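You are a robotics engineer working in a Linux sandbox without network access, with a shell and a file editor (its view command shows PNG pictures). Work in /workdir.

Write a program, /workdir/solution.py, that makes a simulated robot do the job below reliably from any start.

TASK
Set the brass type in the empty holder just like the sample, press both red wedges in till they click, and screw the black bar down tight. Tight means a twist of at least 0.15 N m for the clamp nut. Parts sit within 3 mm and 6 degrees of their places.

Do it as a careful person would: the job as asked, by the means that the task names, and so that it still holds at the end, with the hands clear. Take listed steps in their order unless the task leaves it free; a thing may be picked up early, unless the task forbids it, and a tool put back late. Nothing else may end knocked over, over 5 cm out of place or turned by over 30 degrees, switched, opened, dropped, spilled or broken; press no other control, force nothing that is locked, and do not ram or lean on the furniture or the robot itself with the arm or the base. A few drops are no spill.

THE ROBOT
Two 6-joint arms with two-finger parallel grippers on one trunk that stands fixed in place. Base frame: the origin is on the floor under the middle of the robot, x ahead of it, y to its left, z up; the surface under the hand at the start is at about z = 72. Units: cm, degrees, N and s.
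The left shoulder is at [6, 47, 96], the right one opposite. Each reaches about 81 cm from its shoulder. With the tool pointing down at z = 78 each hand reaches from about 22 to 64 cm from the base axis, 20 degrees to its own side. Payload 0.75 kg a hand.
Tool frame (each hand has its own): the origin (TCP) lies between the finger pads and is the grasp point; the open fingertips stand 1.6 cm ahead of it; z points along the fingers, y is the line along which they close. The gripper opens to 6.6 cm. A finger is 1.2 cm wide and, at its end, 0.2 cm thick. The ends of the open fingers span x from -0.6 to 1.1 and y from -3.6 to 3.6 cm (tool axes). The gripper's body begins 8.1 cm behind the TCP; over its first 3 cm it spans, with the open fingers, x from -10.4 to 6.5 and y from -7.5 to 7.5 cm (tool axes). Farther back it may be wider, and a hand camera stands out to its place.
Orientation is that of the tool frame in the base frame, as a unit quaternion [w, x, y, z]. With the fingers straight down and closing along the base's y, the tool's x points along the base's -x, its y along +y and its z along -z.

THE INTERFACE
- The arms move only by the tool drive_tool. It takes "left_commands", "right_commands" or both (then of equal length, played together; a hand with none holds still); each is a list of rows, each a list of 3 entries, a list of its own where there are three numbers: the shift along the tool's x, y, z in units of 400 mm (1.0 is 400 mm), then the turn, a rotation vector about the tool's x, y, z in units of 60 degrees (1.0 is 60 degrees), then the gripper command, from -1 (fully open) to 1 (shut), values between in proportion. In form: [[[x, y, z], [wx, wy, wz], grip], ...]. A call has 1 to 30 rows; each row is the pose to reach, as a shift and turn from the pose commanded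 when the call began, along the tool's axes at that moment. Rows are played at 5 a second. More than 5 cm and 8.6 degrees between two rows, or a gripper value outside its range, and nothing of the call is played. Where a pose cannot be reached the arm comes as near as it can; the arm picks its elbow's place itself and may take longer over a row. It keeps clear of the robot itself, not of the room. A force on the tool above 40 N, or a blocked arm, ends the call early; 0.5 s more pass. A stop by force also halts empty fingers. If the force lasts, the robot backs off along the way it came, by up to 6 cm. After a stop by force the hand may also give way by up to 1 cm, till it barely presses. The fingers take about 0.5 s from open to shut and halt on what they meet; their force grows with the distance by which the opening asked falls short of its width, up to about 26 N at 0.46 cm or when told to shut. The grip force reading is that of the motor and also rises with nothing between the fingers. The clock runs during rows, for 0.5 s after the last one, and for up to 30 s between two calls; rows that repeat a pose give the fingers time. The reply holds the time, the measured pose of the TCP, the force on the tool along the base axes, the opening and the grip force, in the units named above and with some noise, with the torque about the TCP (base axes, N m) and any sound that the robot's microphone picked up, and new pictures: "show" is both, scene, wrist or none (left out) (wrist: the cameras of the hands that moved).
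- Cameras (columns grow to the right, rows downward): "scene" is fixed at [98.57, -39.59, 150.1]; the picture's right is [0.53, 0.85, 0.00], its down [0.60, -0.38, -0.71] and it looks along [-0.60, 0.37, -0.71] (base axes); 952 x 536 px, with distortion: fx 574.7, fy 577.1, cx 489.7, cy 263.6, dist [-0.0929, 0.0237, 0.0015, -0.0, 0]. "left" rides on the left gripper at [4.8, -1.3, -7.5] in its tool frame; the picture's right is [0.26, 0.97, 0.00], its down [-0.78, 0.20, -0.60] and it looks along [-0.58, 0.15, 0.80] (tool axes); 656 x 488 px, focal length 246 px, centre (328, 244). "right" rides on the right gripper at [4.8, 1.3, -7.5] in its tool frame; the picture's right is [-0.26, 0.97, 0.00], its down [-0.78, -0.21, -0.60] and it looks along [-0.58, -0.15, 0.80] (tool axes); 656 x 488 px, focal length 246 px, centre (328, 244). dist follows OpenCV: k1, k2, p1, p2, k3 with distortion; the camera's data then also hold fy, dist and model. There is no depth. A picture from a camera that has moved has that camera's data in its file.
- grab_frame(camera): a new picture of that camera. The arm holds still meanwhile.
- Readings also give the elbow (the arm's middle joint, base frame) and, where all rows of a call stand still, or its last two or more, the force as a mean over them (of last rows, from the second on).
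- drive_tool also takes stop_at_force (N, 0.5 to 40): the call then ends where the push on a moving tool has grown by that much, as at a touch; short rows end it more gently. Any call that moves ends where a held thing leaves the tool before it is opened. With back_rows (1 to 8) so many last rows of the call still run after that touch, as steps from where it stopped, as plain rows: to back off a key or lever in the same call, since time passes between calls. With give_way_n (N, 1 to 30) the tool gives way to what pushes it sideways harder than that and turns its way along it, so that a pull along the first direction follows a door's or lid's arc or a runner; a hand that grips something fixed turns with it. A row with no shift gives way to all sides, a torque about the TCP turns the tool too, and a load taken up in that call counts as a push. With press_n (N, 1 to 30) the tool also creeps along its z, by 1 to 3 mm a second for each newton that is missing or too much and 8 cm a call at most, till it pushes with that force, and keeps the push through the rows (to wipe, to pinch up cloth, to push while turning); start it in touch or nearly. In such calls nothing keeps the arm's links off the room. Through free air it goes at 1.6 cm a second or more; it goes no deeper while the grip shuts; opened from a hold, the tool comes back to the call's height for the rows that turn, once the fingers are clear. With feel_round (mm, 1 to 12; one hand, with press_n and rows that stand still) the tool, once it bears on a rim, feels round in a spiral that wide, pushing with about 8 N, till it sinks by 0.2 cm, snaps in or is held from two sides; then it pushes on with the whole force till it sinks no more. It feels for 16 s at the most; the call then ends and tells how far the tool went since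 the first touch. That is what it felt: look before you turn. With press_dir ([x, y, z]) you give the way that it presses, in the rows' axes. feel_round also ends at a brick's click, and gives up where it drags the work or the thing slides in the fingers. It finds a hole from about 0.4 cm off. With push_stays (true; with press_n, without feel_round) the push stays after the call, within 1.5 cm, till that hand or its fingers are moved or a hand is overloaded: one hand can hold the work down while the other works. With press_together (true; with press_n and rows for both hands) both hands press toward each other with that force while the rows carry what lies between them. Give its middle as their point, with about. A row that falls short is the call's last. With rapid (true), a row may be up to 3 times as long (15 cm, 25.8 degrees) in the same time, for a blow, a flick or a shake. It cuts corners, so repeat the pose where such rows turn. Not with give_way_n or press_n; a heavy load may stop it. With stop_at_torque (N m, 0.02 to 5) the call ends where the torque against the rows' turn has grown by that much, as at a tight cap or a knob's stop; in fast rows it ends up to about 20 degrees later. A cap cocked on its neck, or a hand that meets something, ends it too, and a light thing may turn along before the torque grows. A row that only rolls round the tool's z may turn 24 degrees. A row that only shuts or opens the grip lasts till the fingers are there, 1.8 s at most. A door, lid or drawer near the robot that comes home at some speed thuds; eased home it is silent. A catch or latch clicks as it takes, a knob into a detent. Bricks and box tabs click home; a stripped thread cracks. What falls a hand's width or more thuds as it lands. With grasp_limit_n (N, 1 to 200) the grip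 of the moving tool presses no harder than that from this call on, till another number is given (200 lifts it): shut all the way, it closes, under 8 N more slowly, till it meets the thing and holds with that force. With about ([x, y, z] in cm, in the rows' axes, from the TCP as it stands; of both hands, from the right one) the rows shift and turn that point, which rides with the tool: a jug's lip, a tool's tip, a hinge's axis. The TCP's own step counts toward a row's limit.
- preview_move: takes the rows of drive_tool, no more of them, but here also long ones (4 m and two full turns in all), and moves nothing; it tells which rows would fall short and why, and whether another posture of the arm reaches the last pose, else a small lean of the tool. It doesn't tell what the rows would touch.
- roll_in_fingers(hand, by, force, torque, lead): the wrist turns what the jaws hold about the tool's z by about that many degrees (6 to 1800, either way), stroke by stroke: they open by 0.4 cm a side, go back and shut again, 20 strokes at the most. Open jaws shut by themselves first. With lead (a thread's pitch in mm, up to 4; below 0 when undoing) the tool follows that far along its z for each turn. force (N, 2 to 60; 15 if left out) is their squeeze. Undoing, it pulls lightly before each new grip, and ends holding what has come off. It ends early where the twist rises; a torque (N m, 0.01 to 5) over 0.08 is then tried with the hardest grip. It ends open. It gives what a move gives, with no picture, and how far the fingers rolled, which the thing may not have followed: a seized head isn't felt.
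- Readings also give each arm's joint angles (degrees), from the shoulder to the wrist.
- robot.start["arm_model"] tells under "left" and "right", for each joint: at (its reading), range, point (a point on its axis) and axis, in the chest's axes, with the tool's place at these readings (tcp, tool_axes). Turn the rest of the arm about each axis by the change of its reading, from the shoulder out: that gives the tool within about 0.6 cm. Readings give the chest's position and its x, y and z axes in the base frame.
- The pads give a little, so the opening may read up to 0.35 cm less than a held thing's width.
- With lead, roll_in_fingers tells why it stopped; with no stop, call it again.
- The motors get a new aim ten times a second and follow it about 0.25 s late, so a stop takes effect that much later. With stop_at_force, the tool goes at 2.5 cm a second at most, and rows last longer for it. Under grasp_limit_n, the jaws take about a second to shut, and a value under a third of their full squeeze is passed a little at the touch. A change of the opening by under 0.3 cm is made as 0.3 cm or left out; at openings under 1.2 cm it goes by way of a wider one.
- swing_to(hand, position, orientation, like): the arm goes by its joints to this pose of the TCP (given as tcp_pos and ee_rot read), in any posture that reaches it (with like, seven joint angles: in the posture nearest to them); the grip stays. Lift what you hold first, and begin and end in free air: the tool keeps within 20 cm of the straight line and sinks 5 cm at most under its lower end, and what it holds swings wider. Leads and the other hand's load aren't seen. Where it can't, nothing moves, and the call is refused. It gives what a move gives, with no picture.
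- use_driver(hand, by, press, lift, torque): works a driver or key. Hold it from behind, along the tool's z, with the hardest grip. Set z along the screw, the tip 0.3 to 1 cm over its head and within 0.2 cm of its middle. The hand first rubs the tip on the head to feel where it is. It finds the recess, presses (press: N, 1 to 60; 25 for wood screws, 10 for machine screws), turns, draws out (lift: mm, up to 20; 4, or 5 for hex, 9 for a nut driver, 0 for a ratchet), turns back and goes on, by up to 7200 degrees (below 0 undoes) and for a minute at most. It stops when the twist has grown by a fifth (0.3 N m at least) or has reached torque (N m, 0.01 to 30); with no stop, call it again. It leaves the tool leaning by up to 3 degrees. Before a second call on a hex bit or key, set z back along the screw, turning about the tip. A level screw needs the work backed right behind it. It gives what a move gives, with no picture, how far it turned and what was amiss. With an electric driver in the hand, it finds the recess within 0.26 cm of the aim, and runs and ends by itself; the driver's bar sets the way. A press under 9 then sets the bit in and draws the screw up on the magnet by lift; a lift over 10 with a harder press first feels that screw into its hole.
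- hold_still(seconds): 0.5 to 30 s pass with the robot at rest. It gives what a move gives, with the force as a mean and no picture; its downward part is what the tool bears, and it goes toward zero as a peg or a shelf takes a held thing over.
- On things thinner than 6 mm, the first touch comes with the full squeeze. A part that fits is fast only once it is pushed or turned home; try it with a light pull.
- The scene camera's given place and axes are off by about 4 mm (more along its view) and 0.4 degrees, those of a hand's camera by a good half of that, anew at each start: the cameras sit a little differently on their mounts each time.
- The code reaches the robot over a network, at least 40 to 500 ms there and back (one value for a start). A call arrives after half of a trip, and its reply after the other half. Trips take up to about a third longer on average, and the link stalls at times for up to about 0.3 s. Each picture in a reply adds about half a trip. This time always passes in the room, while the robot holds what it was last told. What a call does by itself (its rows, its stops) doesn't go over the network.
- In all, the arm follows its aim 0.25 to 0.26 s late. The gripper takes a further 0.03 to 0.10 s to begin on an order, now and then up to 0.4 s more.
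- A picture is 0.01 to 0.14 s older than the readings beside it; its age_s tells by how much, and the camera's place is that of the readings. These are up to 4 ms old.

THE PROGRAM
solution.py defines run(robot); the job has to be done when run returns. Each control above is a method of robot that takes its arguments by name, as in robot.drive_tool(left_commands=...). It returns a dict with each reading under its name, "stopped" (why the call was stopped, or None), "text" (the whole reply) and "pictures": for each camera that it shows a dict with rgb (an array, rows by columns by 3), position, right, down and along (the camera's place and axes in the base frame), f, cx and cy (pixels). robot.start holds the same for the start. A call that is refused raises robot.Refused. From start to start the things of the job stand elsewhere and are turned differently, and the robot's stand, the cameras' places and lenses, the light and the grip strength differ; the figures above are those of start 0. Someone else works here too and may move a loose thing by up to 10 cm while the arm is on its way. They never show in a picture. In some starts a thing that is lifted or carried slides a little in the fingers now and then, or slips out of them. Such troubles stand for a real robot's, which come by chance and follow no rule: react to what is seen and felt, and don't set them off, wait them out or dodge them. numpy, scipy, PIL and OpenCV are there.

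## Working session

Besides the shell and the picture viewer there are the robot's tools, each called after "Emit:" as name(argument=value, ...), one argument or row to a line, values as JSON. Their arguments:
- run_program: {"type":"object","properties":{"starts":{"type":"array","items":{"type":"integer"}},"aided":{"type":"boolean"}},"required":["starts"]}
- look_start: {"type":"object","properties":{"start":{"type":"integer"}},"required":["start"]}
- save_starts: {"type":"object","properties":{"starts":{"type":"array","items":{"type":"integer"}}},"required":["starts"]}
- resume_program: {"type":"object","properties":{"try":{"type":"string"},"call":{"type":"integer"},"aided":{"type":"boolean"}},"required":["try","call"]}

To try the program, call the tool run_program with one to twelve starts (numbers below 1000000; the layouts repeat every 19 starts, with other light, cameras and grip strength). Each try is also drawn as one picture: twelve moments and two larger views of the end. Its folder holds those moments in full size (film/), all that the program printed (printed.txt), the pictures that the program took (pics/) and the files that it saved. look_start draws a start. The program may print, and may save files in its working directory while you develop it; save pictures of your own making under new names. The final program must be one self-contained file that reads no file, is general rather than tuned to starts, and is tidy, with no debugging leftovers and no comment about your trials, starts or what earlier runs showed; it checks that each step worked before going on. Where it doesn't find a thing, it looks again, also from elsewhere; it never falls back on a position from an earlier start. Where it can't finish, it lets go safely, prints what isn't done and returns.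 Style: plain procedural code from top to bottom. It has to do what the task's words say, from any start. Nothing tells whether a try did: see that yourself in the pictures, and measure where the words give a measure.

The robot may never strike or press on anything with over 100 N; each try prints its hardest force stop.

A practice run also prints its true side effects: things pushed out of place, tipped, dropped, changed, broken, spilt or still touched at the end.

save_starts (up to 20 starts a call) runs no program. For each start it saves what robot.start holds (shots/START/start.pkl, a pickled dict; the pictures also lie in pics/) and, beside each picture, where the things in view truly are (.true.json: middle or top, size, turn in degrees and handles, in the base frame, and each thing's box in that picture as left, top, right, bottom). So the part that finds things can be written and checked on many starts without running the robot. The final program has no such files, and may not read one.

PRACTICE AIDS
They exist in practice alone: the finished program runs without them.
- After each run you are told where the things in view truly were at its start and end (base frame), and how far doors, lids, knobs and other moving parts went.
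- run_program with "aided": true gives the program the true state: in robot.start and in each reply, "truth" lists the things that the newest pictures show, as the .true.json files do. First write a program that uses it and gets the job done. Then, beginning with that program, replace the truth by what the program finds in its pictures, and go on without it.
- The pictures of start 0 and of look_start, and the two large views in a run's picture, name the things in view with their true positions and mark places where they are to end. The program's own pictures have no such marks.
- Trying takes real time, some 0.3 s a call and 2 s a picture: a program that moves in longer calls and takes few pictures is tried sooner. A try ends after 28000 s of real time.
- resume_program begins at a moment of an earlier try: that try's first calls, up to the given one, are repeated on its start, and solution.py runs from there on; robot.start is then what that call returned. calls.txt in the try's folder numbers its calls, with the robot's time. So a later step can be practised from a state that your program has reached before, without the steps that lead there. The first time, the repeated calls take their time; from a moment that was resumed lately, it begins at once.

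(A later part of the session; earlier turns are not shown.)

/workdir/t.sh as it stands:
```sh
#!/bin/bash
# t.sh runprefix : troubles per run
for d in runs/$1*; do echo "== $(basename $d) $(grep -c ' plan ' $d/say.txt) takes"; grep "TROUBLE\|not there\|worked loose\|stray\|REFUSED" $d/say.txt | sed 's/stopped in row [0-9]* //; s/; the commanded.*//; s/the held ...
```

Emit:
run_program(
  starts=[1026,1027,1028,1029,1030,1031,1032,1033,1034,1035,1036,1037],
)

```text
start 1026: the program ran to its end; ended at 1802 s after 763 calls; force stops 0; side effects: none; picture: runs/065_start1026/film.png
truly, at the start (base frame, cm): letter k type middle [48.8, 33.0, 73.6], turned 175.0 degrees; letter e type middle [43.9, 7.5, 73.6], turned -46.0 degrees; letter e type middle [57.2, 16.9, 73.6], turned -118.0 degrees; letter p type middle [40.0, 40.9, 73.6], turned -3.0 degrees; letter s type middle [50.9, 22.5, 73.6], turned -107.0 degrees; flower type middle [59.9, 33.1, 73.6], turned -96.0 degrees; letter w type middle [38.1, 25.3, 73.6], turned -77.0 degrees; letter a type middle [37.9, 35.3, 73.6], turned -175.0 degrees; letter r type middle [39.3, -3.6, 73.6], turned -93.0 degrees; letter m type middle [43.2, 33.4, 73.6], turned 43.0 degrees; flower type middle [45.6, -8.7, 73.6], turned -139.0 degrees; clamp bar middle [43.8, -34.2, 73.2], turned -87.0 degrees; red wedge middle [59.2, -3.5, 72.8], turned 127.0 degrees; clamp nut middle [48.4, -14.9, 72.7], turned 118.0 degrees; red wedge middle [38.9, 6.7, 72.8], turned -28.0 degrees; clamp nut middle [38.0, -29.5, 72.7], turned -86.0 degrees
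truly, at the end (base frame, cm): letter k type middle [55.0, -6.9, 74.8], turned -90.0 degrees; letter e type middle [55.1, -3.2, 74.8], turned -90.0 degrees; letter e type middle [55.1, -5.0, 74.8], turned -90.0 degrees; letter p type middle [55.1, -1.3, 74.8], turned -90.0 degrees; letter s type middle [55.0, 0.6, 74.9], turned -90.0 degrees; flower type middle [55.1, 2.9, 74.9], turned -90.0 degrees; letter w type middle [49.9, -6.6, 74.8], turned -90.0 degrees; letter a type middle [50.0, -4.1, 74.8], turned -90.0 degrees; letter r type middle [50.0, -1.9, 74.8], turned -90.0 degrees; letter m type middle [50.0, 0.4, 74.8], turned -90.0 degrees; flower type middle [50.0, 2.9, 74.9], turned -90.0 degrees; clamp bar middle [52.5, -1.0, 75.1], turned -90.0 degrees; red wedge middle [50.0, 5.1, 74.4], turned 90.0 degrees; clamp nut middle [52.5, 9.2, 75.5], turned 92.0 degrees; red wedge middle [55.0, 5.1, 74.4], turned 89.0 degrees; clamp nut middle [52.5, -11.2, 75.5], turned 118.0 degrees
clock 1802.1

start 1027: the program ran to its end; ended at 1451 s after 537 calls; force stops 0; side effects: none; picture: runs/065_start1027/film.png
truly, at the start (base frame, cm): letter k type middle [38.2, 29.0, 73.6], turned 27.0 degrees; letter e type middle [55.3, 38.6, 73.6], turned -100.0 degrees; letter e type middle [42.8, 12.6, 73.6], turned -177.0 degrees; letter p type middle [55.8, 33.7, 73.6], turned 156.0 degrees; letter s type middle [42.9, 27.2, 73.6], turned 11.0 degrees; flower type middle [44.3, 36.4, 73.6], turned 82.0 degrees; letter w type middle [39.0, 2.7, 73.6], turned -70.0 degrees; letter a type middle [47.2, 15.9, 73.6], turned 137.0 degrees; letter r type middle [48.9, 39.0, 73.6], turned 88.0 degrees; letter m type middle [47.7, 27.2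, 73.6], turned -2.0 degrees; flower type middle [35.7, 18.2, 73.6], turned 4.0 degrees; clamp bar middle [41.5, -31.4, 73.2], turned -92.0 degrees; red wedge middle [34.5, -11.2, 72.8], turned 21.0 degrees; clamp nut middle [32.1, -4.1, 72.7], turned 33.0 degrees; red wedge middle [37.8, 11.8, 72.8], turned 44.0 degrees; clamp nut middle [36.5, -6.5, 72.7], turned 23.0 degrees
truly, at the end (base frame, cm): letter k type middle [50.0, -6.9, 74.8], turned -90.0 degrees; letter e type middle [50.0, -4.9, 74.9], turned -90.0 degrees; letter e type middle [50.0, -3.1, 74.9], turned -90.0 degrees; letter p type middle [50.1, -1.3, 74.8], turned -90.0 degrees; letter s type middle [50.1, 0.7, 74.8], turned -90.0 degrees; flower type middle [44.9, 2.9, 74.8], turned -90.0 degrees; letter w type middle [45.0, -6.6, 74.8], turned -90.0 degrees; letter a type middle [44.9, -4.1, 74.9], turned -90.0 degrees; letter r type middle [45.0, -1.8, 74.8], turned -90.0 degrees; letter m type middle [45.0, 0.5, 74.8], turned -90.0 degrees; flower type middle [50.0, 2.9, 74.8], turned 90.0 degrees; clamp bar middle [47.6, -1.0, 75.1], turned -90.0 degrees; red wedge middle [45.0, 5.1, 74.4], turned 90.0 degrees; clamp nut middle [47.5, 9.2, 75.5], turned 11.0 degrees; red wedge middle [50.0, 5.1, 74.4], turned 90.0 degrees; clamp nut middle [47.5, -11.2, 75.5], turned -56.0 degrees
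clock 1450.6

start 1028: the program ran to its end; ended at 1511 s after 644 calls; force stops 0; side effects: none; picture: runs/065_start1028/film.png
truly, at the start (base frame, cm): letter k type middle [44.3, -1.4, 73.6], turned 20.0 degrees; letter e type middle [58.9, -9.1, 73.6], turned -6.0 degrees; letter e type middle [47.5, 38.2, 73.6], turned 112.0 degrees; letter p type middle [48.7, 31.8, 73.6], turned 126.0 degrees; letter s type middle [42.6, -14.4, 73.6], turned 73.0 degrees; flower type middle [51.4, 25.2, 73.6], turned 57.0 degrees; letter w type middle [47.4, 13.5, 73.6], turned -177.0 degrees; letter a type middle [56.1, 32.5, 73.6], turned -6.0 degrees; letter r type middle [41.7, 11.7, 73.6], turned 102.0 degrees; letter m type middle [58.0, 13.4, 73.6], turned -116.0 degrees; flower type middle [39.5, 4.4, 73.6], turned -26.0 degrees; clamp bar middle [43.8, -30.8, 73.2], turned -88.0 degrees; red wedge middle [41.7, 20.7, 72.8], turned -152.0 degrees; clamp nut middle [38.3, -24.4, 72.7], turned 167.0 degrees; red wedge middle [42.9, 28.8, 72.8], turned 18.0 degrees; clamp nut middle [48.2, -14.8, 72.7], turned -86.0 degrees
truly, at the end (base frame, cm): letter k type middle [55.0, -6.9, 74.8], turned -90.0 degrees; letter e type middle [55.0, -3.1, 74.9], turned -90.0 degrees; letter e type middle [55.0, -4.9, 74.9], turned -90.0 degrees; letter p type middle [55.0, -1.3, 74.8], turned -90.0 degrees; letter s type middle [55.0, 0.7, 74.8], turned -90.0 degrees; flower type middle [55.0, 2.9, 74.8], turned -90.0 degrees; letter w type middle [50.0, -6.6, 74.8], turned -90.0 degrees; letter a type middle [49.9, -4.1, 74.8], turned -90.0 degrees; letter r type middle [49.9, -1.8, 74.8], turned -90.0 degrees; letter m type middle [50.0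, 0.5, 74.9], turned -90.0 degrees; flower type middle [50.0, 2.9, 74.9], turned -90.0 degrees; clamp bar middle [52.5, -1.1, 75.1], turned -90.0 degrees; red wedge middle [50.0, 5.1, 74.4], turned 90.0 degrees; clamp nut middle [52.5, -11.2, 75.5], turned 32.0 degrees; red wedge middle [55.0, 5.1, 74.4], turned 91.0 degrees; clamp nut middle [52.5, 9.2, 75.5], turned -118.0 degrees
clock 1510.4

start 1029: the program ran to its end; ended at 2155 s after 1009 calls; force stops 0; side effects: none; picture: runs/065_start1029/film.png
truly, at the start (base frame, cm): letter k type middle [47.2, -6.5, 73.6], turned -32.0 degrees; letter e type middle [45.5, -1.2, 73.6], turned 123.0 degrees; letter e type middle [46.1, 28.8, 73.6], turned -161.0 degrees; letter p type middle [41.9, 22.2, 73.6], turned -179.0 degrees; letter s type middle [50.7, 24.7, 73.6], turned 175.0 degrees; flower type middle [58.2, 16.1, 73.6], turned -18.0 degrees; letter w type middle [57.1, 32.5, 73.6], turned 178.0 degrees; letter a type middle [63.9, 17.3, 73.6], turned -30.0 degrees; letter r type middle [58.9, 21.6, 73.6], turned -71.0 degrees; letter m type middle [48.9, 33.8, 73.6], turned 38.0 degrees; flower type middle [47.4, 6.4, 73.6], turned -66.0 degrees; clamp bar middle [49.6, -33.4, 73.2], turned -87.0 degrees; red wedge middle [57.9, 10.7, 72.8], turned 41.0 degrees; clamp nut middle [45.6, -14.2, 72.7], turned 94.0 degrees; red wedge middle [45.3, 11.1, 72.8], turned -165.0 degrees; clamp nut middle [44.8, -30.7, 72.7], turned -20.0 degrees
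truly, at the end (base frame, cm): letter k type middle [60.0, -11.9, 74.8], turned -90.0 degrees; letter e type middle [60.0, -9.9, 74.8], turned -90.0 degrees; letter e type middle [60.0, -8.1, 74.9], turned -90.0 degrees; letter p type middle [60.0, -6.3, 74.8], turned -90.0 degrees; letter s type middle [60.0, -4.3, 74.8], turned -90.0 degrees; flower type middle [54.9, -2.1, 74.9], turned -90.0 degrees; letter w type middle [55.0, -11.6, 74.8], turned -90.0 degrees; letter a type middle [55.0, -9.1, 74.8], turned -90.0 degrees; letter r type middle [55.0, -6.8, 74.9], turned -90.0 degrees; letter m type middle [54.9, -4.5, 74.9], turned -90.0 degrees; flower type middle [60.0, -2.1, 74.9], turned -90.0 degrees; clamp bar middle [57.6, -6.0, 75.1], turned -90.0 degrees; red wedge middle [55.0, 0.1, 74.4], turned 91.0 degrees; clamp nut middle [57.5, 4.2, 75.5], turned -22.0 degrees; red wedge middle [60.0, 0.1, 74.4], turned 90.0 degrees; clamp nut middle [57.5, -16.2, 75.5], turned 175.0 degrees
clock 2154.5

start 1030: the program ran to its end; ended at 1509 s after 723 calls; force stops 0; side effects: none; picture: runs/065_start1030/film.png
truly, at the start (base frame, cm): letter k type middle [36.8, 14.3, 73.6], turned 9.0 degrees; letter e type middle [42.3, 21.0, 73.6], turned 78.0 degrees; letter e type middle [34.0, 45.4, 73.6], turned 37.0 degrees; letter p type middle [46.9, 40.9, 73.6], turned -25.0 degrees; letter s type middle [40.0, 2.9, 73.6], turned -171.0 degrees; flower type middle [35.4, 22.5, 73.6], turned -86.0 degrees; letter w type middle [51.4, 30.8, 73.6], turned -77.0 degrees; letter a type middle [39.5, 28.2, 73.6], turned 111.0 degrees; letter r type middle [39.8, -2.2, 73.6], turned 24.0 degrees; letter m type middle [41.4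, 38.8, 73.6], turned 108.0 degrees; flower type middle [40.9, 8.5, 73.6], turned -30.0 degrees; clamp bar middle [43.5, -31.0, 73.2], turned -91.0 degrees; red wedge middle [32.3, -14.4, 72.8], turned 104.0 degrees; clamp nut middle [54.4, 0.0, 72.7], turned 132.0 degrees; red wedge middle [33.3, 4.5, 72.8], turned 160.0 degrees; clamp nut middle [33.0, -4.7, 72.7], turned 75.0 degrees
truly, at the end (base frame, cm): letter k type middle [50.0, -1.9, 74.8], turned -90.0 degrees; letter e type middle [50.0, 0.0, 74.9], turned -90.0 degrees; letter e type middle [50.0, 1.8, 74.9], turned -90.0 degrees; letter p type middle [50.0, 3.7, 74.8], turned -90.0 degrees; letter s type middle [50.0, 5.6, 74.8], turned -90.0 degrees; flower type middle [50.1, 7.9, 74.8], turned 90.0 degrees; letter w type middle [44.9, -1.6, 74.8], turned -90.0 degrees; letter a type middle [44.9, 0.9, 74.8], turned -90.0 degrees; letter r type middle [44.9, 3.2, 74.8], turned -90.0 degrees; letter m type middle [45.0, 5.5, 74.8], turned -90.0 degrees; flower type middle [44.9, 7.9, 74.9], turned -90.0 degrees; clamp bar middle [47.5, 3.9, 75.1], turned -90.0 degrees; red wedge middle [50.0, 10.1, 74.4], turned 90.0 degrees; clamp nut middle [47.5, -6.2, 75.5], turned 147.0 degrees; red wedge middle [45.0, 10.1, 74.4], turned 90.0 degrees; clamp nut middle [47.5, 14.2, 75.5], turned 0.0 degrees
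clock 1509.1

start 1031: the program ran to its end; ended at 1490 s after 661 calls; force stops 0; side effects: none; picture: runs/065_start1031/film.png
truly, at the start (base frame, cm): letter k type middle [56.4, 31.6, 73.6], turned 176.0 degrees; letter e type middle [54.6, 45.0, 73.6], turned 53.0 degrees; letter e type middle [39.7, 42.4, 73.6], turned -5.0 degrees; letter p type middle [44.5, 8.2, 73.6], turned -13.0 degrees; letter s type middle [48.5, -9.6, 73.6], turned -10.0 degrees; flower type middle [47.1, 37.6, 73.6], turned 58.0 degrees; letter w type middle [44.1, 32.1, 73.6], turned 37.0 degrees; letter a type middle [42.1, 23.8, 73.6], turned 164.0 degrees; letter r type middle [52.4, 39.5, 73.6], turned 130.0 degrees; letter m type middle [57.4, 21.1, 73.6], turned 159.0 degrees; flower type middle [49.4, 27.0, 73.6], turned 73.0 degrees; clamp bar middle [42.8, -22.6, 73.2], turned -86.0 degrees; red wedge middle [38.0, -5.9, 72.8], turned -143.0 degrees; clamp nut middle [48.8, -15.2, 72.7], turned 91.0 degrees; red wedge middle [42.7, -1.7, 72.8], turned 148.0 degrees; clamp nut middle [48.0, -30.2, 72.7], turned 43.0 degrees
truly, at the end (base frame, cm): letter k type middle [55.1, -1.9, 74.8], turned -90.0 degrees; letter e type middle [55.0, 0.0, 74.9], turned -90.0 degrees; letter e type middle [55.1, 1.8, 74.9], turned -90.0 degrees; letter p type middle [55.0, 3.7, 74.8], turned -90.0 degrees; letter s type middle [55.0, 5.7, 74.8], turned -90.0 degrees; flower type middle [49.9, 7.9, 74.9], turned 90.0 degrees; letter w type middle [49.9, -1.6, 74.8], turned -90.0 degrees; letter a type middle [50.0, 0.9, 74.9], turned -90.0 degrees; letter r type middle [49.9, 3.2, 74.8], turned -90.0 degrees; letter m type middle [49.9, 5.5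, 74.9], turned -90.0 degrees; flower type middle [55.0, 7.9, 74.9], turned -90.0 degrees; clamp bar middle [52.5, 4.1, 75.1], turned -90.0 degrees; red wedge middle [55.0, 10.1, 74.4], turned 90.0 degrees; clamp nut middle [52.5, 14.2, 75.5], turned -139.0 degrees; red wedge middle [50.0, 10.1, 74.4], turned 90.0 degrees; clamp nut middle [52.5, -6.2, 75.5], turned 154.0 degrees
clock 1489.7

start 1032: the program ran to its end; ended at 1343 s after 567 calls; force stops 0; side effects: none; picture: runs/065_start1032/film.png
truly, at the start (base frame, cm): letter k type middle [43.7, 17.5, 73.6], turned 1.0 degrees; letter e type middle [53.4, 20.6, 73.6], turned 123.0 degrees; letter e type middle [33.4, 40.2, 73.6], turned -4.0 degrees; letter p type middle [55.1, 43.2, 73.6], turned -161.0 degrees; letter s type middle [32.6, 17.2, 73.6], turned -97.0 degrees; flower type middle [45.7, 27.3, 73.6], turned 174.0 degrees; letter w type middle [36.2, 27.6, 73.6], turned -47.0 degrees; letter a type middle [42.1, 22.2, 73.6], turned -163.0 degrees; letter r type middle [52.0, 27.9, 73.6], turned 50.0 degrees; letter m type middle [45.8, 41.5, 73.6], turned -166.0 degrees; flower type middle [47.9, 36.1, 73.6], turned 159.0 degrees; clamp bar middle [34.9, -2.2, 73.2], turned -94.0 degrees; red wedge middle [32.8, 34.1, 72.8], turned 121.0 degrees; clamp nut middle [54.0, -6.1, 72.7], turned -12.0 degrees; red wedge middle [54.2, 14.1, 72.8], turned -115.0 degrees; clamp nut middle [41.6, -11.3, 72.7], turned 58.0 degrees
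truly, at the end (base frame, cm): letter k type middle [50.0, -1.9, 74.9], turned -90.0 degrees; letter e type middle [50.0, 0.1, 74.8], turned -90.0 degrees; letter e type middle [50.0, 1.9, 74.8], turned -90.0 degrees; letter p type middle [50.0, 3.7, 74.8], turned -90.0 degrees; letter s type middle [50.1, 5.7, 74.8], turned -90.0 degrees; flower type middle [50.1, 7.9, 74.8], turned -90.0 degrees; letter w type middle [44.9, -1.6, 74.8], turned -90.0 degrees; letter a type middle [45.0, 0.9, 74.8], turned -90.0 degrees; letter r type middle [45.0, 3.2, 74.9], turned -90.0 degrees; letter m type middle [45.0, 5.5, 74.8], turned -90.0 degrees; flower type middle [45.0, 7.9, 74.8], turned -90.0 degrees; clamp bar middle [47.5, 4.0, 75.1], turned -90.0 degrees; red wedge middle [50.0, 10.1, 74.4], turned 91.0 degrees; clamp nut middle [47.5, 14.2, 75.5], turned 121.0 degrees; red wedge middle [45.0, 10.1, 74.4], turned 90.0 degrees; clamp nut middle [47.5, -6.2, 75.5], turned -5.0 degrees
clock 1343.1

start 1033: the program ran to its end; ended at 35 s after 17 calls; force stops 0; side effects: shell was pushed out of place; picture: runs/065_start1033/film.png
truly, at the start (base frame, cm): letter k type middle [35.6, 4.9, 73.6], turned -68.0 degrees; letter e type middle [49.9, 1.1, 73.6], turned 0.0 degrees; letter e type middle [32.9, 32.4, 73.6], turned 131.0 degrees; letter p type middle [49.5, -4.2, 73.6], turned 61.0 degrees; letter s type middle [39.4, 30.4, 73.6], turned 23.0 degrees; flower type middle [36.3, 18.5, 73.6], turned 80.0 degrees; letter w type middle [41.1, 40.9, 73.6], turned 149.0 degrees; letter a type middle [47.5, 25.2, 73.6], turned 75.0 degrees; letter r type middle [36.3, -4.2, 73.6], turned -12.0 degrees; letter m type middle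 [41.8, 35.4, 73.6], turned -80.0 degrees; flower type middle [39.5, 13.5, 73.6], turned 18.0 degrees; clamp bar middle [32.7, -19.9, 73.2], turned -69.0 degrees; red wedge middle [41.2, 19.4, 72.8], turned 48.0 degrees; clamp nut middle [31.7, 12.3, 72.7], turned -110.0 degrees; red wedge middle [49.1, -12.4, 72.8], turned 159.0 degrees; clamp nut middle [27.9, 6.2, 72.7], turned -162.0 degrees
truly, at the end (base frame, cm): letter k type middle [35.6, 4.9, 73.6], turned -68.0 degrees; letter e type middle [49.9, 1.1, 73.6], turned 0.0 degrees; letter e type middle [32.9, 32.4, 73.6], turned 131.0 degrees; letter p type middle [49.5, -4.2, 73.6], turned 61.0 degrees; letter s type middle [39.4, 30.4, 73.6], turned 23.0 degrees; flower type middle [36.3, 18.5, 73.6], turned 80.0 degrees; letter w type middle [41.1, 40.9, 73.6], turned 149.0 degrees; letter a type middle [47.5, 25.2, 73.6], turned 75.0 degrees; letter r type middle [36.3, -4.2, 73.6], turned -12.0 degrees; letter m type middle [41.8, 35.4, 73.6], turned -80.0 degrees; flower type middle [39.5, 13.5, 73.6], turned 18.0 degrees; clamp bar middle [32.7, -19.9, 73.2], turned -69.0 degrees; red wedge middle [41.2, 19.4, 72.8], turned 48.0 degrees; clamp nut middle [31.7, 12.3, 72.7], turned -110.0 degrees; red wedge middle [49.1, -12.4, 72.8], turned 159.0 degrees; clamp nut middle [27.9, 6.2, 72.7], turned -162.0 degrees
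, 1))
                              ~~~~~~~~~~^^^^^^^^^^^^^^^^^^^^^^^^^^^^^^^^^^^^^^^^^^^^
  File "solution.py", line 384, in find_edges
    colours = sum(sample(view.image, line + side * along[:, None]) for side in (-1.5, -.5, .5, 1.5)) / 4
              ~~~^^^^^^^^^^^^^^^^^^^^^^^^^^^^^^^^^^^^^^^^^^^^^^^^^^^^^^^^^^^^^^^^^^^^^^^^^^^^^^^^^^^
  File "solution.py", line 384, in <genexpr>
    colours = sum(sample(view.image, line + side * along[:, None]) for side in (-1.5, -.5, .5, 1.5)) / 4
                  ~~~~~~^^^^^^^^^^^^^^^^^^^^^^^^^^^^^^^^^^^^^^^^^^
  File "solution.py", line 314, in sample
    return cv2.remap(image, pixels[..., 0], pixels[..., 1], cv2.INTER_LINEAR)
           ~~~~~~~~~^^^^^^^^^^^^^^^^^^^^^^^^^^^^^^^^^^^^^^^^^^^^^^^^^^^^^^^^^
cv2.error: OpenCV(4.12.0) /io/opencv/modules/imgproc/src/imgwarp.cpp:1703: error: (-215:Assertion failed) !_map1.empty() in function 'remap'

start 1034: the program ran to its end; ended at 1383 s after 568 calls; force stops 0; side effects: none; picture: runs/065_start1034/film.png
truly, at the start (base frame, cm): letter k type middle [34.9, -8.1, 73.6], turned 114.0 degrees; letter e type middle [42.8, 34.2, 73.6], turned -112.0 degrees; letter e type middle [37.7, 20.6, 73.6], turned -117.0 degrees; letter p type middle [48.8, 12.3, 73.6], turned -133.0 degrees; letter s type middle [34.6, -17.6, 73.6], turned 145.0 degrees; flower type middle [42.9, 15.4, 73.6], turned 63.0 degrees; letter w type middle [41.6, 27.7, 73.6], turned 1.0 degrees; letter a type middle [33.2, 27.7, 73.6], turned 97.0 degrees; letter r type middle [46.5, -16.1, 73.6], turned -95.0 degrees; letter m type middle [32.7, 10.8, 73.6], turned -161.0 degrees; flower type middle [49.0, 27.4, 73.6], turned -91.0 degrees; clamp bar middle [37.1, -38.4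, 73.2], turned 83.0 degrees; red wedge middle [28.7, 16.8, 72.8], turned -95.0 degrees; clamp nut middle [29.1, 0.4, 72.7], turned -80.0 degrees; red wedge middle [35.4, -23.9, 72.8], turned 9.0 degrees; clamp nut middle [29.7, -9.6, 72.7], turned -108.0 degrees
truly, at the end (base frame, cm): letter k type middle [45.1, -6.9, 74.9], turned -90.0 degrees; letter e type middle [45.0, -4.9, 74.9], turned -90.0 degrees; letter e type middle [45.0, -3.1, 74.9], turned -90.0 degrees; letter p type middle [45.0, -1.3, 74.9], turned -90.0 degrees; letter s type middle [45.1, 0.7, 74.8], turned -90.0 degrees; flower type middle [40.0, 2.9, 74.9], turned 90.0 degrees; letter w type middle [40.0, -6.6, 74.8], turned -90.0 degrees; letter a type middle [40.0, -4.1, 74.8], turned -90.0 degrees; letter r type middle [40.0, -1.8, 74.9], turned -90.0 degrees; letter m type middle [39.9, 0.5, 74.9], turned -90.0 degrees; flower type middle [45.0, 2.9, 74.8], turned 90.0 degrees; clamp bar middle [42.5, -1.0, 75.1], turned 90.0 degrees; red wedge middle [45.0, 5.1, 74.4], turned 90.0 degrees; clamp nut middle [42.5, 9.2, 75.5], turned -67.0 degrees; red wedge middle [40.0, 5.1, 74.4], turned 90.0 degrees; clamp nut middle [42.5, -11.2, 75.5], turned -170.0 degrees
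clock 1382.7

start 1035: the program ran to its end; ended at 1970 s after 874 calls; force stops 0; side effects: none; picture: runs/065_start1035/film.png
truly, at the start (base frame, cm): letter k type middle [53.8, 27.9, 73.6], turned 17.0 degrees; letter e type middle [58.9, 27.9, 73.6], turned 177.0 degrees; letter e type middle [46.2, 6.9, 73.6], turned -73.0 degrees; letter p type middle [50.3, 34.9, 73.6], turned -93.0 degrees; letter s type middle [48.1, 27.8, 73.6], turned -148.0 degrees; flower type middle [61.0, 33.2, 73.6], turned 101.0 degrees; letter w type middle [56.0, 9.8, 73.6], turned -31.0 degrees; letter a type middle [60.6, 22.8, 73.6], turned 87.0 degrees; letter r type middle [50.0, -8.7, 73.6], turned -177.0 degrees; letter m type middle [50.8, 2.6, 73.6], turned -172.0 degrees; flower type middle [64.1, 27.3, 73.6], turned -83.0 degrees; clamp bar middle [50.4, -34.8, 73.2], turned -84.0 degrees; red wedge middle [47.2, 17.6, 72.8], turned 161.0 degrees; clamp nut middle [45.2, 2.2, 72.7], turned -143.0 degrees; red wedge middle [55.3, 21.8, 72.8], turned -32.0 degrees; clamp nut middle [55.6, -19.5, 72.7], turned -153.0 degrees
truly, at the end (base frame, cm): letter k type middle [60.0, -11.9, 74.8], turned -90.0 degrees; letter e type middle [60.0, -8.1, 74.8], turned -90.0 degrees; letter e type middle [60.0, -9.9, 74.8], turned -90.0 degrees; letter p type middle [60.0, -6.3, 74.9], turned -90.0 degrees; letter s type middle [60.1, -4.3, 74.9], turned -90.0 degrees; flower type middle [54.9, -2.1, 74.9], turned 90.0 degrees; letter w type middle [54.9, -11.6, 74.8], turned -90.0 degrees; letter a type middle [54.9, -9.1, 74.8], turned -90.0 degrees; letter r type middle [54.9, -6.8, 74.8], turned -90.0 degrees; letter m type middle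 [54.9, -4.5, 74.9], turned -90.0 degrees; flower type middle [60.1, -2.1, 74.8], turned -90.0 degrees; clamp bar middle [57.5, -5.9, 75.1], turned -90.0 degrees; red wedge middle [60.0, 0.1, 74.4], turned 91.0 degrees; clamp nut middle [57.5, 4.2, 75.5], turned -135.0 degrees; red wedge middle [54.9, 0.1, 74.4], turned 91.0 degrees; clamp nut middle [57.5, -16.2, 75.5], turned 172.0 degrees
clock 1969.5

start 1036: the program ran to its end; ended at 1203 s after 565 calls; force stops 0; side effects: none; picture: runs/065_start1036/film.png
truly, at the start (base frame, cm): letter k type middle [54.4, 11.9, 73.6], turned -77.0 degrees; letter e type middle [47.0, 39.8, 73.6], turned -94.0 degrees; letter e type middle [35.6, 29.8, 73.6], turned 178.0 degrees; letter p type middle [35.0, 3.3, 73.6], turned -87.0 degrees; letter s type middle [38.7, -7.7, 73.6], turned -138.0 degrees; flower type middle [39.7, 11.4, 73.6], turned 101.0 degrees; letter w type middle [54.3, -10.4, 73.6], turned 83.0 degrees; letter a type middle [46.1, 27.1, 73.6], turned 71.0 degrees; letter r type middle [39.9, 3.2, 73.6], turned 35.0 degrees; letter m type middle [34.5, 43.3, 73.6], turned 39.0 degrees; flower type middle [38.2, 20.4, 73.6], turned 103.0 degrees; clamp bar middle [38.3, -22.5, 73.2], turned -114.0 degrees; red wedge middle [52.8, 24.5, 72.8], turned -34.0 degrees; clamp nut middle [32.3, -6.6, 72.7], turned -118.0 degrees; red wedge middle [40.5, 30.9, 72.8], turned 137.0 degrees; clamp nut middle [32.8, 23.7, 72.7], turned 38.0 degrees
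truly, at the end (base frame, cm): letter k type middle [50.0, -1.9, 74.8], turned -90.0 degrees; letter e type middle [50.0, 1.8, 74.8], turned -90.0 degrees; letter e type middle [50.0, 0.0, 74.9], turned -90.0 degrees; letter p type middle [50.1, 3.7, 74.8], turned -90.0 degrees; letter s type middle [50.0, 5.7, 74.8], turned -90.0 degrees; flower type middle [50.1, 7.9, 74.8], turned 90.0 degrees; letter w type middle [45.0, -1.6, 74.8], turned -90.0 degrees; letter a type middle [45.0, 0.9, 74.9], turned -90.0 degrees; letter r type middle [44.9, 3.2, 74.8], turned -90.0 degrees; letter m type middle [45.0, 5.5, 74.9], turned -90.0 degrees; flower type middle [45.0, 7.9, 74.9], turned 90.0 degrees; clamp bar middle [47.4, 3.9, 75.1], turned -90.0 degrees; red wedge middle [45.0, 10.1, 74.4], turned 91.0 degrees; clamp nut middle [47.5, -6.2, 75.5], turned 135.0 degrees; red wedge middle [50.0, 10.1, 74.4], turned 90.0 degrees; clamp nut middle [47.5, 14.2, 75.5], turned 79.0 degrees
clock 1203.2

start 1037: the program ran to its end; ended at 1315 s after 570 calls; force stops 0; side effects: none; picture: runs/065_start1037/film.png
truly, at the start (base frame, cm): letter k type middle [29.6, 6.9, 73.6], turned -87.0 degrees; letter e type middle [36.2, -0.5, 73.6], turned -160.0 degrees; letter e type middle [41.3, 11.9, 73.6], turned 90.0 degrees; letter p type middle [40.4, 27.3, 73.6], turned 177.0 degrees; letter s type middle [47.4, 23.7, 73.6], turned 41.0 degrees; flower type middle [35.6, 28.9, 73.6], turned 149.0 degrees; letter w type middle [30.8, 0.9, 73.6], turned 166.0 degrees; letter a type middle [35.1, 16.3, 73.6], turned -80.0 degrees; letter r type middle [38.8, 22.1, 73.6], turned -21.0 degrees; letter m type middle [48.9, -1.3, 73.6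], turned 88.0 degrees; flower type middle [35.1, 6.3, 73.6], turned 45.0 degrees; clamp bar middle [34.8, -33.1, 73.2], turned -83.0 degrees; red wedge middle [29.1, 23.2, 72.8], turned -43.0 degrees; clamp nut middle [33.7, 11.7, 72.7], turned 35.0 degrees; red wedge middle [44.9, -15.0, 72.8], turned -133.0 degrees; clamp nut middle [36.1, -13.3, 72.7], turned -23.0 degrees
truly, at the end (base frame, cm): letter k type middle [45.1, -6.9, 74.8], turned -90.0 degrees; letter e type middle [45.1, -4.9, 74.9], turned -90.0 degrees; letter e type middle [45.0, -3.1, 74.9], turned -90.0 degrees; letter p type middle [45.0, -1.3, 74.8], turned -90.0 degrees; letter s type middle [45.0, 0.7, 74.8], turned -90.0 degrees; flower type middle [45.0, 2.9, 74.9], turned -90.0 degrees; letter w type middle [40.0, -6.6, 74.9], turned -90.0 degrees; letter a type middle [39.9, -4.1, 74.9], turned -90.0 degrees; letter r type middle [40.0, -1.8, 74.9], turned -90.0 degrees; letter m type middle [40.0, 0.5, 74.9], turned -90.0 degrees; flower type middle [40.0, 2.9, 74.9], turned 91.0 degrees; clamp bar middle [42.5, -1.0, 75.1], turned -90.0 degrees; red wedge middle [40.0, 5.1, 74.4], turned 90.0 degrees; clamp nut middle [42.5, 9.2, 75.5], turned 78.0 degrees; red wedge middle [45.0, 5.1, 74.4], turned 91.0 degrees; clamp nut middle [42.5, -11.2, 75.5], turned -104.0 degrees
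clock 1314.8
```

```bash
cd /workdir && cat runs/065_start1033/say.txt | cut -c1-200; cat runs/065_start1033/calls.txt | cut -c1-150; ./t.sh 065 400; cat src/30* src/40*
```

```text
   2    1.6 checkpoint s-1
   2    1.6 STEP -1 finding the holder and the sample
   2    1.6 spotted False 0.76
   2    1.6 spotted True 0.56
   4    4.2 cpu 1.39
   4    4.2 checkpoint s0
   4    4.2 STEP 0 finding the parts
   9   14.4 missing K E P S flower W A R M wedge bar nut
  11   17.9 missing K E P S flower W A R M wedge bar nut
  13   23.4 missing K E S flower W A R M bar nut
  15   29.1 missing K E S flower W A R M bar nut
1 0.8 s swing_to
2 1.6 s swing_to
3 3.1 s drive_tool
4 4.2 s drive_tool
5 7.2 s drive_tool
6 10.3 s drive_tool
7 11.1 s drive_tool
8 13.6 s drive_tool
9 14.4 s drive_tool
10 17.1 s drive_tool
11 17.9 s drive_tool
12 22.6 s drive_tool
13 23.4 s drive_tool
14 28.3 s drive_tool
15 29.1 s drive_tool
16 34.2 s drive_tool
17 35.1 s drive_tool
== 065_start1026 20 takes
41  stray bar;41  stray nut;47  stray bar;47  stray nut;53  stray bar;53  stray nut;63  stray bar;63  stray nut;69  stray nut;78  stray nut;84  stray nut;90  stray nut;

== 065_start1027 19 takes
40  not there 0.19;

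== 065_start1028 21 takes

== 065_start1029 34 takes
86  not there 0.11;95  (left hand): SLIP;105  stray E;293  (left hand): SLIP;310  (left hand): SLIP;327  (left hand): SLIP;352  (right hand): SLIP;451  (left hand): SLIP;

== 065_start1030 22 takes
341  the wedge does not stand in its gap;

== 065_start1031 22 takes
34  the fingers missed the K;415  the fingers missed the nut;

== 065_start1032 18 takes

== 065_start1033 0 takes

== 065_start1034 17 takes

== 065_start1035 26 takes
85  (left hand): SLIP;

== 065_start1036 18 takes

== 065_start1037 22 takes
41  not there 0.13;48  (right hand): SLIP;


# ---------------------------------------------------------------- cameras and edges

MOUNT = {"left": frame((4.765, -1.275, -7.44), Rotation.from_matrix(
             np.transpose([[.2553, .9669, 0], [-.7757, .2047, -.597], [-.577, .1525, .8024]])).as_matrix()),
         "right": frame((4.765, 1.275, -7.44), Rotation.from_matrix(
             np.transpose([[-.2553, .9669, 0], [-.7757, -.2047, -.597], [-.577, -.1525, .8024]])).as_matrix())}
# A finger's cross-sections: height along the tool, its span in x, and its span outward from the opening.
FINGER = np.array([[1.75, -.35, .8, -.1, .2], [-2.7, -.8, 1.65, .3, 1.75], [-3.9, -1, 2.4, .4, 2.4],
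                   [-4.7, -1.1, 2.65, .5, 2.7], [-5.7, -1.2, 2.55, .5, 2.7], [-7, -1.2, 2.1, .5, 2.7]])


def finger_corners(opening, side):
    return np.array([[(x, side * (y + opening / 2), z) for x, y in ((x0, y0), (x1, y0), (x1, y1), (x0, y1))]
                     for z, x0, x1, y0, y1 in FINGER])


def make_view(picture, hand=None):
    view = Record(hand=hand, image=picture["rgb"].astype(np.float32), dist=picture.get("dist"),
                  focal=np.array([picture["f"], picture.get("fy", picture["f"])]),
                  centre=np.array([picture["cx"], picture["cy"]]) - .5)
    view.hidden = np.zeros(view.image.shape[:2], np.uint8)
    if hand is None:
        axes = np.transpose([picture["right"], picture["down"], picture["along"]])
        view.pose = frame(picture["position"], Rotation.from_matrix(axes).as_matrix())
        return view
    view.joints, view.opening = state.joints[hand], state.opening[hand]
    view.pose = state.model.arms[hand].mount
    for side in (-1, 1):
        rings = project(view, finger_corners(view.opening, side)).clip(-3000, 3000).astype(np.int32)
        for pair in zip(rings, rings[1:]):
            cv2.fillConvexPoly(view.hidden, cv2.convexHull(np.vstack(pair)), 1)
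    view.hidden = cv2.dilate(view.hidden, np.ones((9, 9), np.uint8))
    view.pose = tool_pose(hand, view.joints) @ view.pose
    return view


def snap(hand):
    play(hand, [state.aim[hand]], show="wrist")
    return make_view(state.reply["pictures"][hand], hand)


def project(view, points, pose=None):
    pose = view.pose if pose is None else pose
    seen = (points - pose[:3, 3]) @ pose[:3, :3]
    flat = seen[..., :2] / np.maximum(seen[..., 2:], .05)
    if view.dist is not None:
        k1, k2, p1, p2, _ = view.dist
        x, y = flat[..., :1], flat[..., 1:]
        r2 = np.minimum(x * x + y * y, 3)
        flat = flat * (1 + k1 * r2 + k2 * r2 * r2) + np.concatenate(
            [2 * p1 * x * y + p2 * (r2 + 2 * x * x), p1 * (r2 + 2 * y * y) + 2 * p2 * x * y], -1)
    return flat * view.focal + view.centre


def sample(image, pixels):
    pixels = np.asarray(pixels, np.float32)
    return cv2.remap(image, pixels[..., 0], pixels[..., 1], cv2.INTER_LINEAR)


def in_sight(view, pixels, margin=4):
    height, width = view.hidden.shape
    inside = np.clip(pixels, margin, [width - 1 - margin, height - 1 - margin])
    whole = inside.round().astype(int)
    return (inside == pixels).all(-1) & (view.hidden[whole[..., 1], whole[..., 0]] == 0)


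def on_plane(pose, rays, height=0.):
    rays = rays @ pose[:3, :3].T
    return pose[:3, 3] + rays * (height - pose[2, 3]) / rays[..., 2:]


def box(pose, low, high):
    """A solid box: the pose of its middle and its half sizes."""
    return pose @ frame(np.add(low, high) / 2), np.subtract(high, low) / 2


def behind(eye, points, boxes, margin=-.01):
    """Which points are hidden from the eye by any of the boxes."""
    hidden = np.zeros(len(points), bool)
    for pose, half in boxes:
        start = (eye - pose[:3, 3]) @ pose[:3, :3]
        ray = (points - eye) @ pose[:3, :3] + 1e-9
        a, b = (-half - margin - start) / ray, (half + margin - start) / ray
        enter, leave = np.minimum(a, b).max(1), np.maximum(a, b).min(1)
        hidden |= (enter < leave) & (enter < 1) & (leave > 0)
    return hidden


def edge_points(corners, colour, spacing=.25, closed=True):
    """Rows of point, direction and the colour that grows toward the left, along a line of corners."""
    corners = np.array(corners, float)
    rows = []
    for a, b in list(zip(corners, np.roll(corners, -1, 0)))[:None if closed else -1]:
        count = max(1, int(size(b - a) / spacing))
        for share in (np.arange(count) + .5) / count:
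            rows.append([*(a + share * (b - a)), *((b - a) / size(b - a)), *colour])
    return np.array(rows)


def rectangle(x0, x1, y0, y1, z):
    return [(x0, y0, z), (x1, y0, z), (x1, y1, z), (x0, y1, z)]


def circle(x, y, z, radius, count=24):
    return turn(2, np.arange(count) * 360 / count)[:, :3, 0] * radius + (x, y, z)


def grid(x0, x1, y0, y1, z, spacing):
    return np.stack(np.meshgrid(np.arange(x0, x1 + spacing / 2, spacing), np.arange(y0, y1 + spacing / 2, spacing), z,
                                indexing="ij"), -1)[:, :, 0]


# How an edge shows: as a step in a given colour, as a dark line, or as a step of any sign.
STEP, LINE, ANY = 0, 1, 2
CONTRAST = (.55, .45, .45, ANY)


def find_edges(view, pose, edges, reach):
    """Searches across each edge. Gives its pixel, the normal there and the strength found."""
    points = carry(pose, edges[:, :3])
    pixels = project(view, points)
    along = project(view, points + .01 * edges[:, 3:6] @ pose[:3, :3].T) - pixels
    along /= size(along)[:, None] + 1e-9
    normal = along[:, ::-1] * [1, -1]
    offsets = np.arange(-reach - 1.5, reach + 1.6, .5)
    line = pixels[:, None] + offsets[None, :, None] * normal[:, None]
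    colours = sum(sample(view.image, line + side * along[:, None]) for side in (-1.5, -.5, .5, 1.5)) / 4
    profile = (colours * edges[:, None, 6:9]).sum(-1)
    kind = edges[:, 9:]
    strength = np.select([kind == STEP, kind == LINE],
                         [profile[:, 4:] - profile[:, :-4], profile[:, 4:] + profile[:, :-4] - 2 * profile[:, 2:-2]],
                         size((colours[:, 4:] - colours[:, :-4]) * edges[:, None, 6:9]))
    offsets = offsets[2:-2]
    inner = strength[:, 1:-1]
    peaks = (inner >= strength[:, :-2]) & (inner >= strength[:, 2:])
    best = (peaks * np.sqrt(inner.clip(0)) * np.exp(-.5 * (offsets[1:-1] / reach)**2)).argmax(1) + 1
    a, b, c = (strength[np.arange(len(best)), best + i] for i in (-1, 0, 1))
    found = pixels + (offsets[best] + .25 * np.clip((a - c) / (a - 2 * b + c - 1e-6), -2, 2))[:, None] * normal
    return found, normal, np.where((b >= a) & (b >= c) & in_sight(view, found), b, 0)


def prism_edges(outline, low, high, eye, colour, spacing=.12):
    """The edges of an upright prism that face the eye: its outline against the room, and its creases."""
    outline = np.array(outline, float)[:, :2]
    ahead = np.roll(outline, -1, 0) - outline
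    sides = (eye[0] - outline[:, 0]) * ahead[:, 1] - (eye[1] - outline[:, 1]) * ahead[:, 0] > 0
    edges = []
    for i, (a, b) in enumerate(zip(outline, outline + ahead)):
        for start, end, left, right in (((*a, high), (*b, high), eye[2] > high, sides[i]),
                                        ((*a, low), (*b, low), sides[i], eye[2] < low),
                                        ((*a, low), (*a, high), sides[i - 1], sides[i])):
            if left != right:
                edges.append(edge_points([start, end] if left else [end, start], colour, spacing, False))
            elif left and (start[2] == end[2] or ahead[i] @ ahead[i - 1] < .8 * size(ahead[i]) * size(ahead[i - 1])):
                edges.append(edge_points([start, end], CONTRAST, spacing, False))
    return np.vstack(edges)


def carry_edges(pose, edges):
    return np.hstack([carry(pose, edges[:, :3]), edges[:, 3:6] @ pose[:3, :3].T, edges[:, 6:]])

# ---------------------------------------------------------------- finding the holder, calibrating the arms

WORK_MIDDLE = shift(50, 0, 72)
HOLDER_X, HOLDER_Y, RIM, FLOOR = 4.8, 12.03, 1.82, 1.2
ROW_X, CHANNEL_HALF, CHANNEL_END = 2.54, 1.46, 6.96
STUD_Y, STUD_RADIUS, STUD_TOP = 10.2, .3, 4.5
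LEAST_LIKENESS, MAP_SCALE = .35, 5
MAP = grid(-26, 26, -55, 60, 0., 1 / MAP_SCALE)
# Spreads of what is unknown: the holder's place, the scene camera, and for each arm the joint
# offsets, the joints' flex, the camera's mount and the shoulder.
SPREAD = np.r_[3, 3, .2, .05, .05, 3, .5, .5, .6, .4, .4, .4,
               np.tile(np.r_[[3] * 6, .01, .1, .2, 1, 1, 1, [.15] * 3, [.3] * 3, [.1] * 3, [.15] * 3], 2)]
POSE_NOISE = np.array([.06, .06, .05, .2, .2, .2])


def holder_boxes(pose=np.eye(4)):
    inner, outer = ROW_X - CHANNEL_HALF, ROW_X + CHANNEL_HALF
    spans = [((-HOLDER_X, -HOLDER_Y, 0), (HOLDER_X, HOLDER_Y, FLOOR)), ((-inner, -HOLDER_Y, 0), (inner, HOLDER_Y, RIM))]
    for side in (-1, 1):
        x0, x1 = sorted((side * outer, side * HOLDER_X))
        y0, y1 = sorted((side * CHANNEL_END, side * HOLDER_Y))
        spans += [((x0, -HOLDER_Y, 0), (x1, HOLDER_Y, RIM)), ((-HOLDER_X, y0, 0), (HOLDER_X, y1, RIM)),
                  ((-STUD_RADIUS, side * STUD_Y - STUD_RADIUS, 0), (STUD_RADIUS, side * STUD_Y + STUD_RADIUS, STUD_TOP))]
    return [box(pose, *span) for span in spans]


def holder_edges(eye):
    """The holder's outline, its channels and the red marks, as they show from the eye."""
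    edges = [edge_points(rectangle(-HOLDER_X, HOLDER_X, -HOLDER_Y, HOLDER_Y, RIM), (1, 0, 0, STEP))]
    for x in (-ROW_X, ROW_X):
        top, bottom = (rectangle(x - CHANNEL_HALF, x + CHANNEL_HALF, -CHANNEL_END, CHANNEL_END, z) for z in (RIM, FLOOR))
        facing = [eye[1] + CHANNEL_END, x + CHANNEL_HALF - eye[0], CHANNEL_END - eye[1], eye[0] - x + CHANNEL_HALF]
        for i, ahead in enumerate(facing):
            pair = [i, (i + 1) % 4]
            if ahead * (RIM - FLOOR) / (eye[2] - RIM)**2 > .012:
                edges.append(edge_points(np.array(top)[pair], (-1, 0, 0, STEP), closed=False))
                if i != 2:
                    edges.append(edge_points(np.array(bottom)[pair], (1, 0, 0, STEP), closed=False))
            elif ahead < 0 and i != 2:
                edges.append(edge_points(np.array(top)[pair], (1, 0, 0, LINE), closed=False))
        edges.append(edge_points(np.roll(rectangle(x - 1, x + 1, 5.4, 6.9, FLOOR), 1, 0), (1, -1, 0, STEP), closed=False))
    edges = np.vstack(edges)
    return edges[~behind(eye, edges[:, :3], holder_boxes())]


def build_model(values):
    site = inverse(nudged(state.site, values[:6]))
    model = Record(scene=site @ nudged(state.scene_given, values[6:12]), arms={})
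    for hand, own in zip(HANDS, values[12:].reshape(2, -1)):
        model.arms[hand] = Record(offset=own[:6], flex=own[6:12], mount=nudged(MOUNT[hand], own[12:18]),
                                  shoulder=site @ nudged(SHOULDER[hand], own[18:24]))
    return model


def likeness(picture, pattern):
    pattern = cv2.GaussianBlur(pattern.astype(np.float32), (0, 0), 1)
    return cv2.matchTemplate(picture.astype(np.float32), pattern, cv2.TM_CCOEFF_NORMED).clip(0)


def spot_holder(scene, middle, filled):
    """Finds a bright plate with two red spots at one end, empty or with two rows of brass."""
    x, y, _ = np.moveaxis(grid(-7, 7, -14, 14, 0, .25), -1, 0)
    plate, rows = (abs(x) < HOLDER_X) & (abs(y) < HOLDER_Y), abs(abs(x) - ROW_X) < 1
    places = grid(-35, 35, -55, 55, 3.3 if filled else 1.5, .25)
    best = (LEAST_LIKENESS, None)
    for yaw in range(-24, 25, 3):
        around = middle @ turn(2, yaw)
        red, green, blue = cv2.split(sample(scene.image, project(scene, carry(around, places))))
        score = likeness((red - green - 25).clip(0, 60), rows & (abs(y - 6.15) < .75))**.5
        if filled:
            score *= likeness((np.minimum(red, green) - blue).clip(0, 40), rows & (abs(y + .9) < 6))
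        else:
            score *= likeness(np.minimum(red, blue).clip(0, 130), plate)
        i, j = np.unravel_index(score.argmax(), score.shape)
        if score[i, j] > best[0]:
            best = (score[i, j], around @ shift(*places[i + x.shape[0] // 2, j + x.shape[1] // 2, :2]))
    if best[1] is None:
        raise Trouble("the sample does not show" if filled else "the empty holder does not show")
    say('spotted', filled, float(best[0]))  # DEV
    return best[1]


def table_texture(view):
    """The table's paint as seen from above, and where it shows."""
    pixels = project(view, MAP)
    red, green, blue = cv2.split(sample(cv2.GaussianBlur(view.image, (0, 0), 1.3) if view.hand else view.image, pixels))
    eye = view.pose[:3, 3]
    shows = in_sight(view, pixels) & (blue > red - 2) & (red < 150) & (blue > green - 5) & (size(MAP - eye) < 3.2 * eye[2])
    shows = cv2.erode(shows.astype(np.float32), np.ones((3, 3)))
    paint = np.log(blue + 25) - .6 * np.log(red + 25)
    fine, coarse = (cv2.GaussianBlur(paint * shows, (0, 0), s) / (cv2.GaussianBlur(shows, (0, 0), s) + 1e-3) for s in (.7, 4))
    return (fine - coarse) * shows, shows


def match_texture(view, reference, reach, half=12):
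    """Pairs of table points: where the view puts a patch of paint, and where the scene camera does."""
    paint, shows = table_texture(view)
    cover = cv2.blur(shows * reference[1], (2 * half + 1,) * 2)
    edge, pairs = half + reach, []
    for i, j in itertools.product(range(edge, paint.shape[0] - edge, 8), range(edge, paint.shape[1] - edge, 8)):
        patch = paint[i - half:i + half + 1, j - half:j + half + 1]
        if cover[i, j] < .6 or patch.std() < .01:
            continue
        score = cv2.matchTemplate(reference[0][i - edge:i + edge + 1, j - edge:j + edge + 1], patch, cv2.TM_CCORR_NORMED)
        a, b = np.unravel_index(score.argmax(), score.shape)
        if score[a, b] > .5 and 0 < min(a, b) and max(a, b) < 2 * reach:
            step = [index - reach + .5 * (low - high) / (low - 2 * score[a, b] + high - 1e-9)
                    for index, (low, _, high) in ((a, score[a - 1:a + 2, b]), (b, score[a, b - 1:b + 2]))]
            pairs.append((MAP[i, j], MAP[i, j] + np.r_[step, 0] / MAP_SCALE))
    return np.reshape(pairs, (-1, 2, 3))


def sight_camera(view, rounds, others=()):
    """Moves a view's pose to fit the table's paint and the holder's edges, and keeps that evidence."""
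    scene = state.scene
    reference = table_texture(scene)
    for paint_reach, edge_reach in rounds:
        pairs = match_texture(view, reference, paint_reach) if paint_reach else np.zeros((0, 2, 3))
        rays, scene_rays = carry(inverse(view.pose), pairs[:, 0]), carry(inverse(scene.pose), pairs[:, 1])
        edges = holder_edges(view.pose[:3, 3])
        edges = edges[~behind(view.pose[:3, 3], edges[:, :3], others)]
        found, normal, strength = find_edges(view, np.eye(4), edges, max(edge_reach, 1))
        good = (strength > 10) & (edge_reach > 0)

        def misses(step):
            pose = nudged(view.pose, step[:6])
            paint = on_plane(pose, rays) - on_plane(nudged(scene.pose, step[6:]), scene_rays)
            across = ((project(view, edges[good, :3], pose) - found[good]) * normal[good]).sum(1)
            return np.r_[paint[:, :2].ravel() / .07, across / .4]

        for tolerance in (16, 8, 4, 2, 1, 1, 1)[0 if paint_reach > 6 else 2:]:
            miss, slope = slopes(misses, 12)
            weight = .25 / (1 + (miss / tolerance)**2)
            info, pull = slope.T @ (slope * weight[:, None]), slope.T @ (weight * miss)
            step = -np.linalg.solve(info[:6, :6] + np.diag([2, 2, 2, 1, 1, 1]), pull[:6])
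            view.pose = nudged(view.pose, step)
    agreeing = int((abs(miss) < 2).sum())
    if agreeing < 40 or agreeing < .5 * len(miss):
        return False
    noise = np.zeros((12, 12))
    if view.hand:
        swing = np.eye(6)
        swing[:3, 3:] = np.radians(np.cross(np.eye(3), -10 * view.pose[:3, 2])).T
        noise[:6, :6] = swing @ np.diag(POSE_NOISE**2) @ swing.T
    blur = np.linalg.inv(np.eye(12) + info @ noise)
    state.evidence.append(Record(hand=view.hand, joints=getattr(view, "joints", None), pose=view.pose, scene=scene.pose,
                                 info=blur @ info, pull=blur @ (pull + info[:, :6] @ step)))
    return True


def calibrate():
    """Fits the arms' errors, the cameras' errors and the holder's place to all the evidence."""
    evidence = state.evidence
    seen, scenes = np.array([e.pose for e in evidence]), np.array([e.scene for e in evidence])
    info, pull = np.array([e.info for e in evidence]), np.array([e.pull for e in evidence])

    def misses(step):
        model = build_model(state.values + step * SPREAD)
        poses = np.tile(model.scene, (len(evidence), 1, 1))
        for hand in HANDS:
            own = [i for i, e in enumerate(evidence) if e.hand == hand]
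            if own:
                poses[own] = tool_pose(hand, np.array([evidence[i].joints for i in own]), model) @ model.arms[hand].mount
        return np.hstack([gap(seen, poses), gap(scenes, model.scene)])

    for softness in (1e6, 100, 30):
        miss, slope = slopes(misses, len(SPREAD))
        strain = np.einsum("nij,nj->ni", info, miss)
        weight = 1 / (1 + (strain * miss).sum(1) / softness)
        normal = np.einsum("n,nia,nib->ab", weight, slope, info @ slope) + np.eye(len(SPREAD))
        push = np.einsum("n,nia,ni->a", weight, slope, strain + pull) + state.values / SPREAD
        state.values = state.values - np.linalg.solve(normal, push) * SPREAD
    state.model = build_model(state.values)
    state.scene.pose = state.model.scene


def set_site(picture, site):
    """Starts the model afresh from a picture of the scene and a guess at the holder's pose in the base frame."""
    state.scene, state.site, state.evidence, state.values = make_view(picture), site, [], np.zeros(len(SPREAD))
    state.scene_given = state.scene.pose
    state.model = build_model(state.values)
    state.scene.pose = state.model.scene


def find_holders(picture):
    """Finds the empty holder, which becomes the origin, and the sample."""
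    set_site(picture, spot_holder(make_view(picture), WORK_MIDDLE, filled=False))
    if not sight_camera(state.scene, ((0, 4), (0, 2), (0, 2))):
        raise Trouble("the holder's edges do not show")
    calibrate()
    state.sample = spot_holder(state.scene, np.eye(4), filled=True)
    state.sample_boxes = [box(state.sample, (-5.3, -12.6, 0), (5.3, 12.6, 1.9)),
                          box(state.sample, (-4.1, -11.8, 0), (4.1, 11.8, 4.6))]
```

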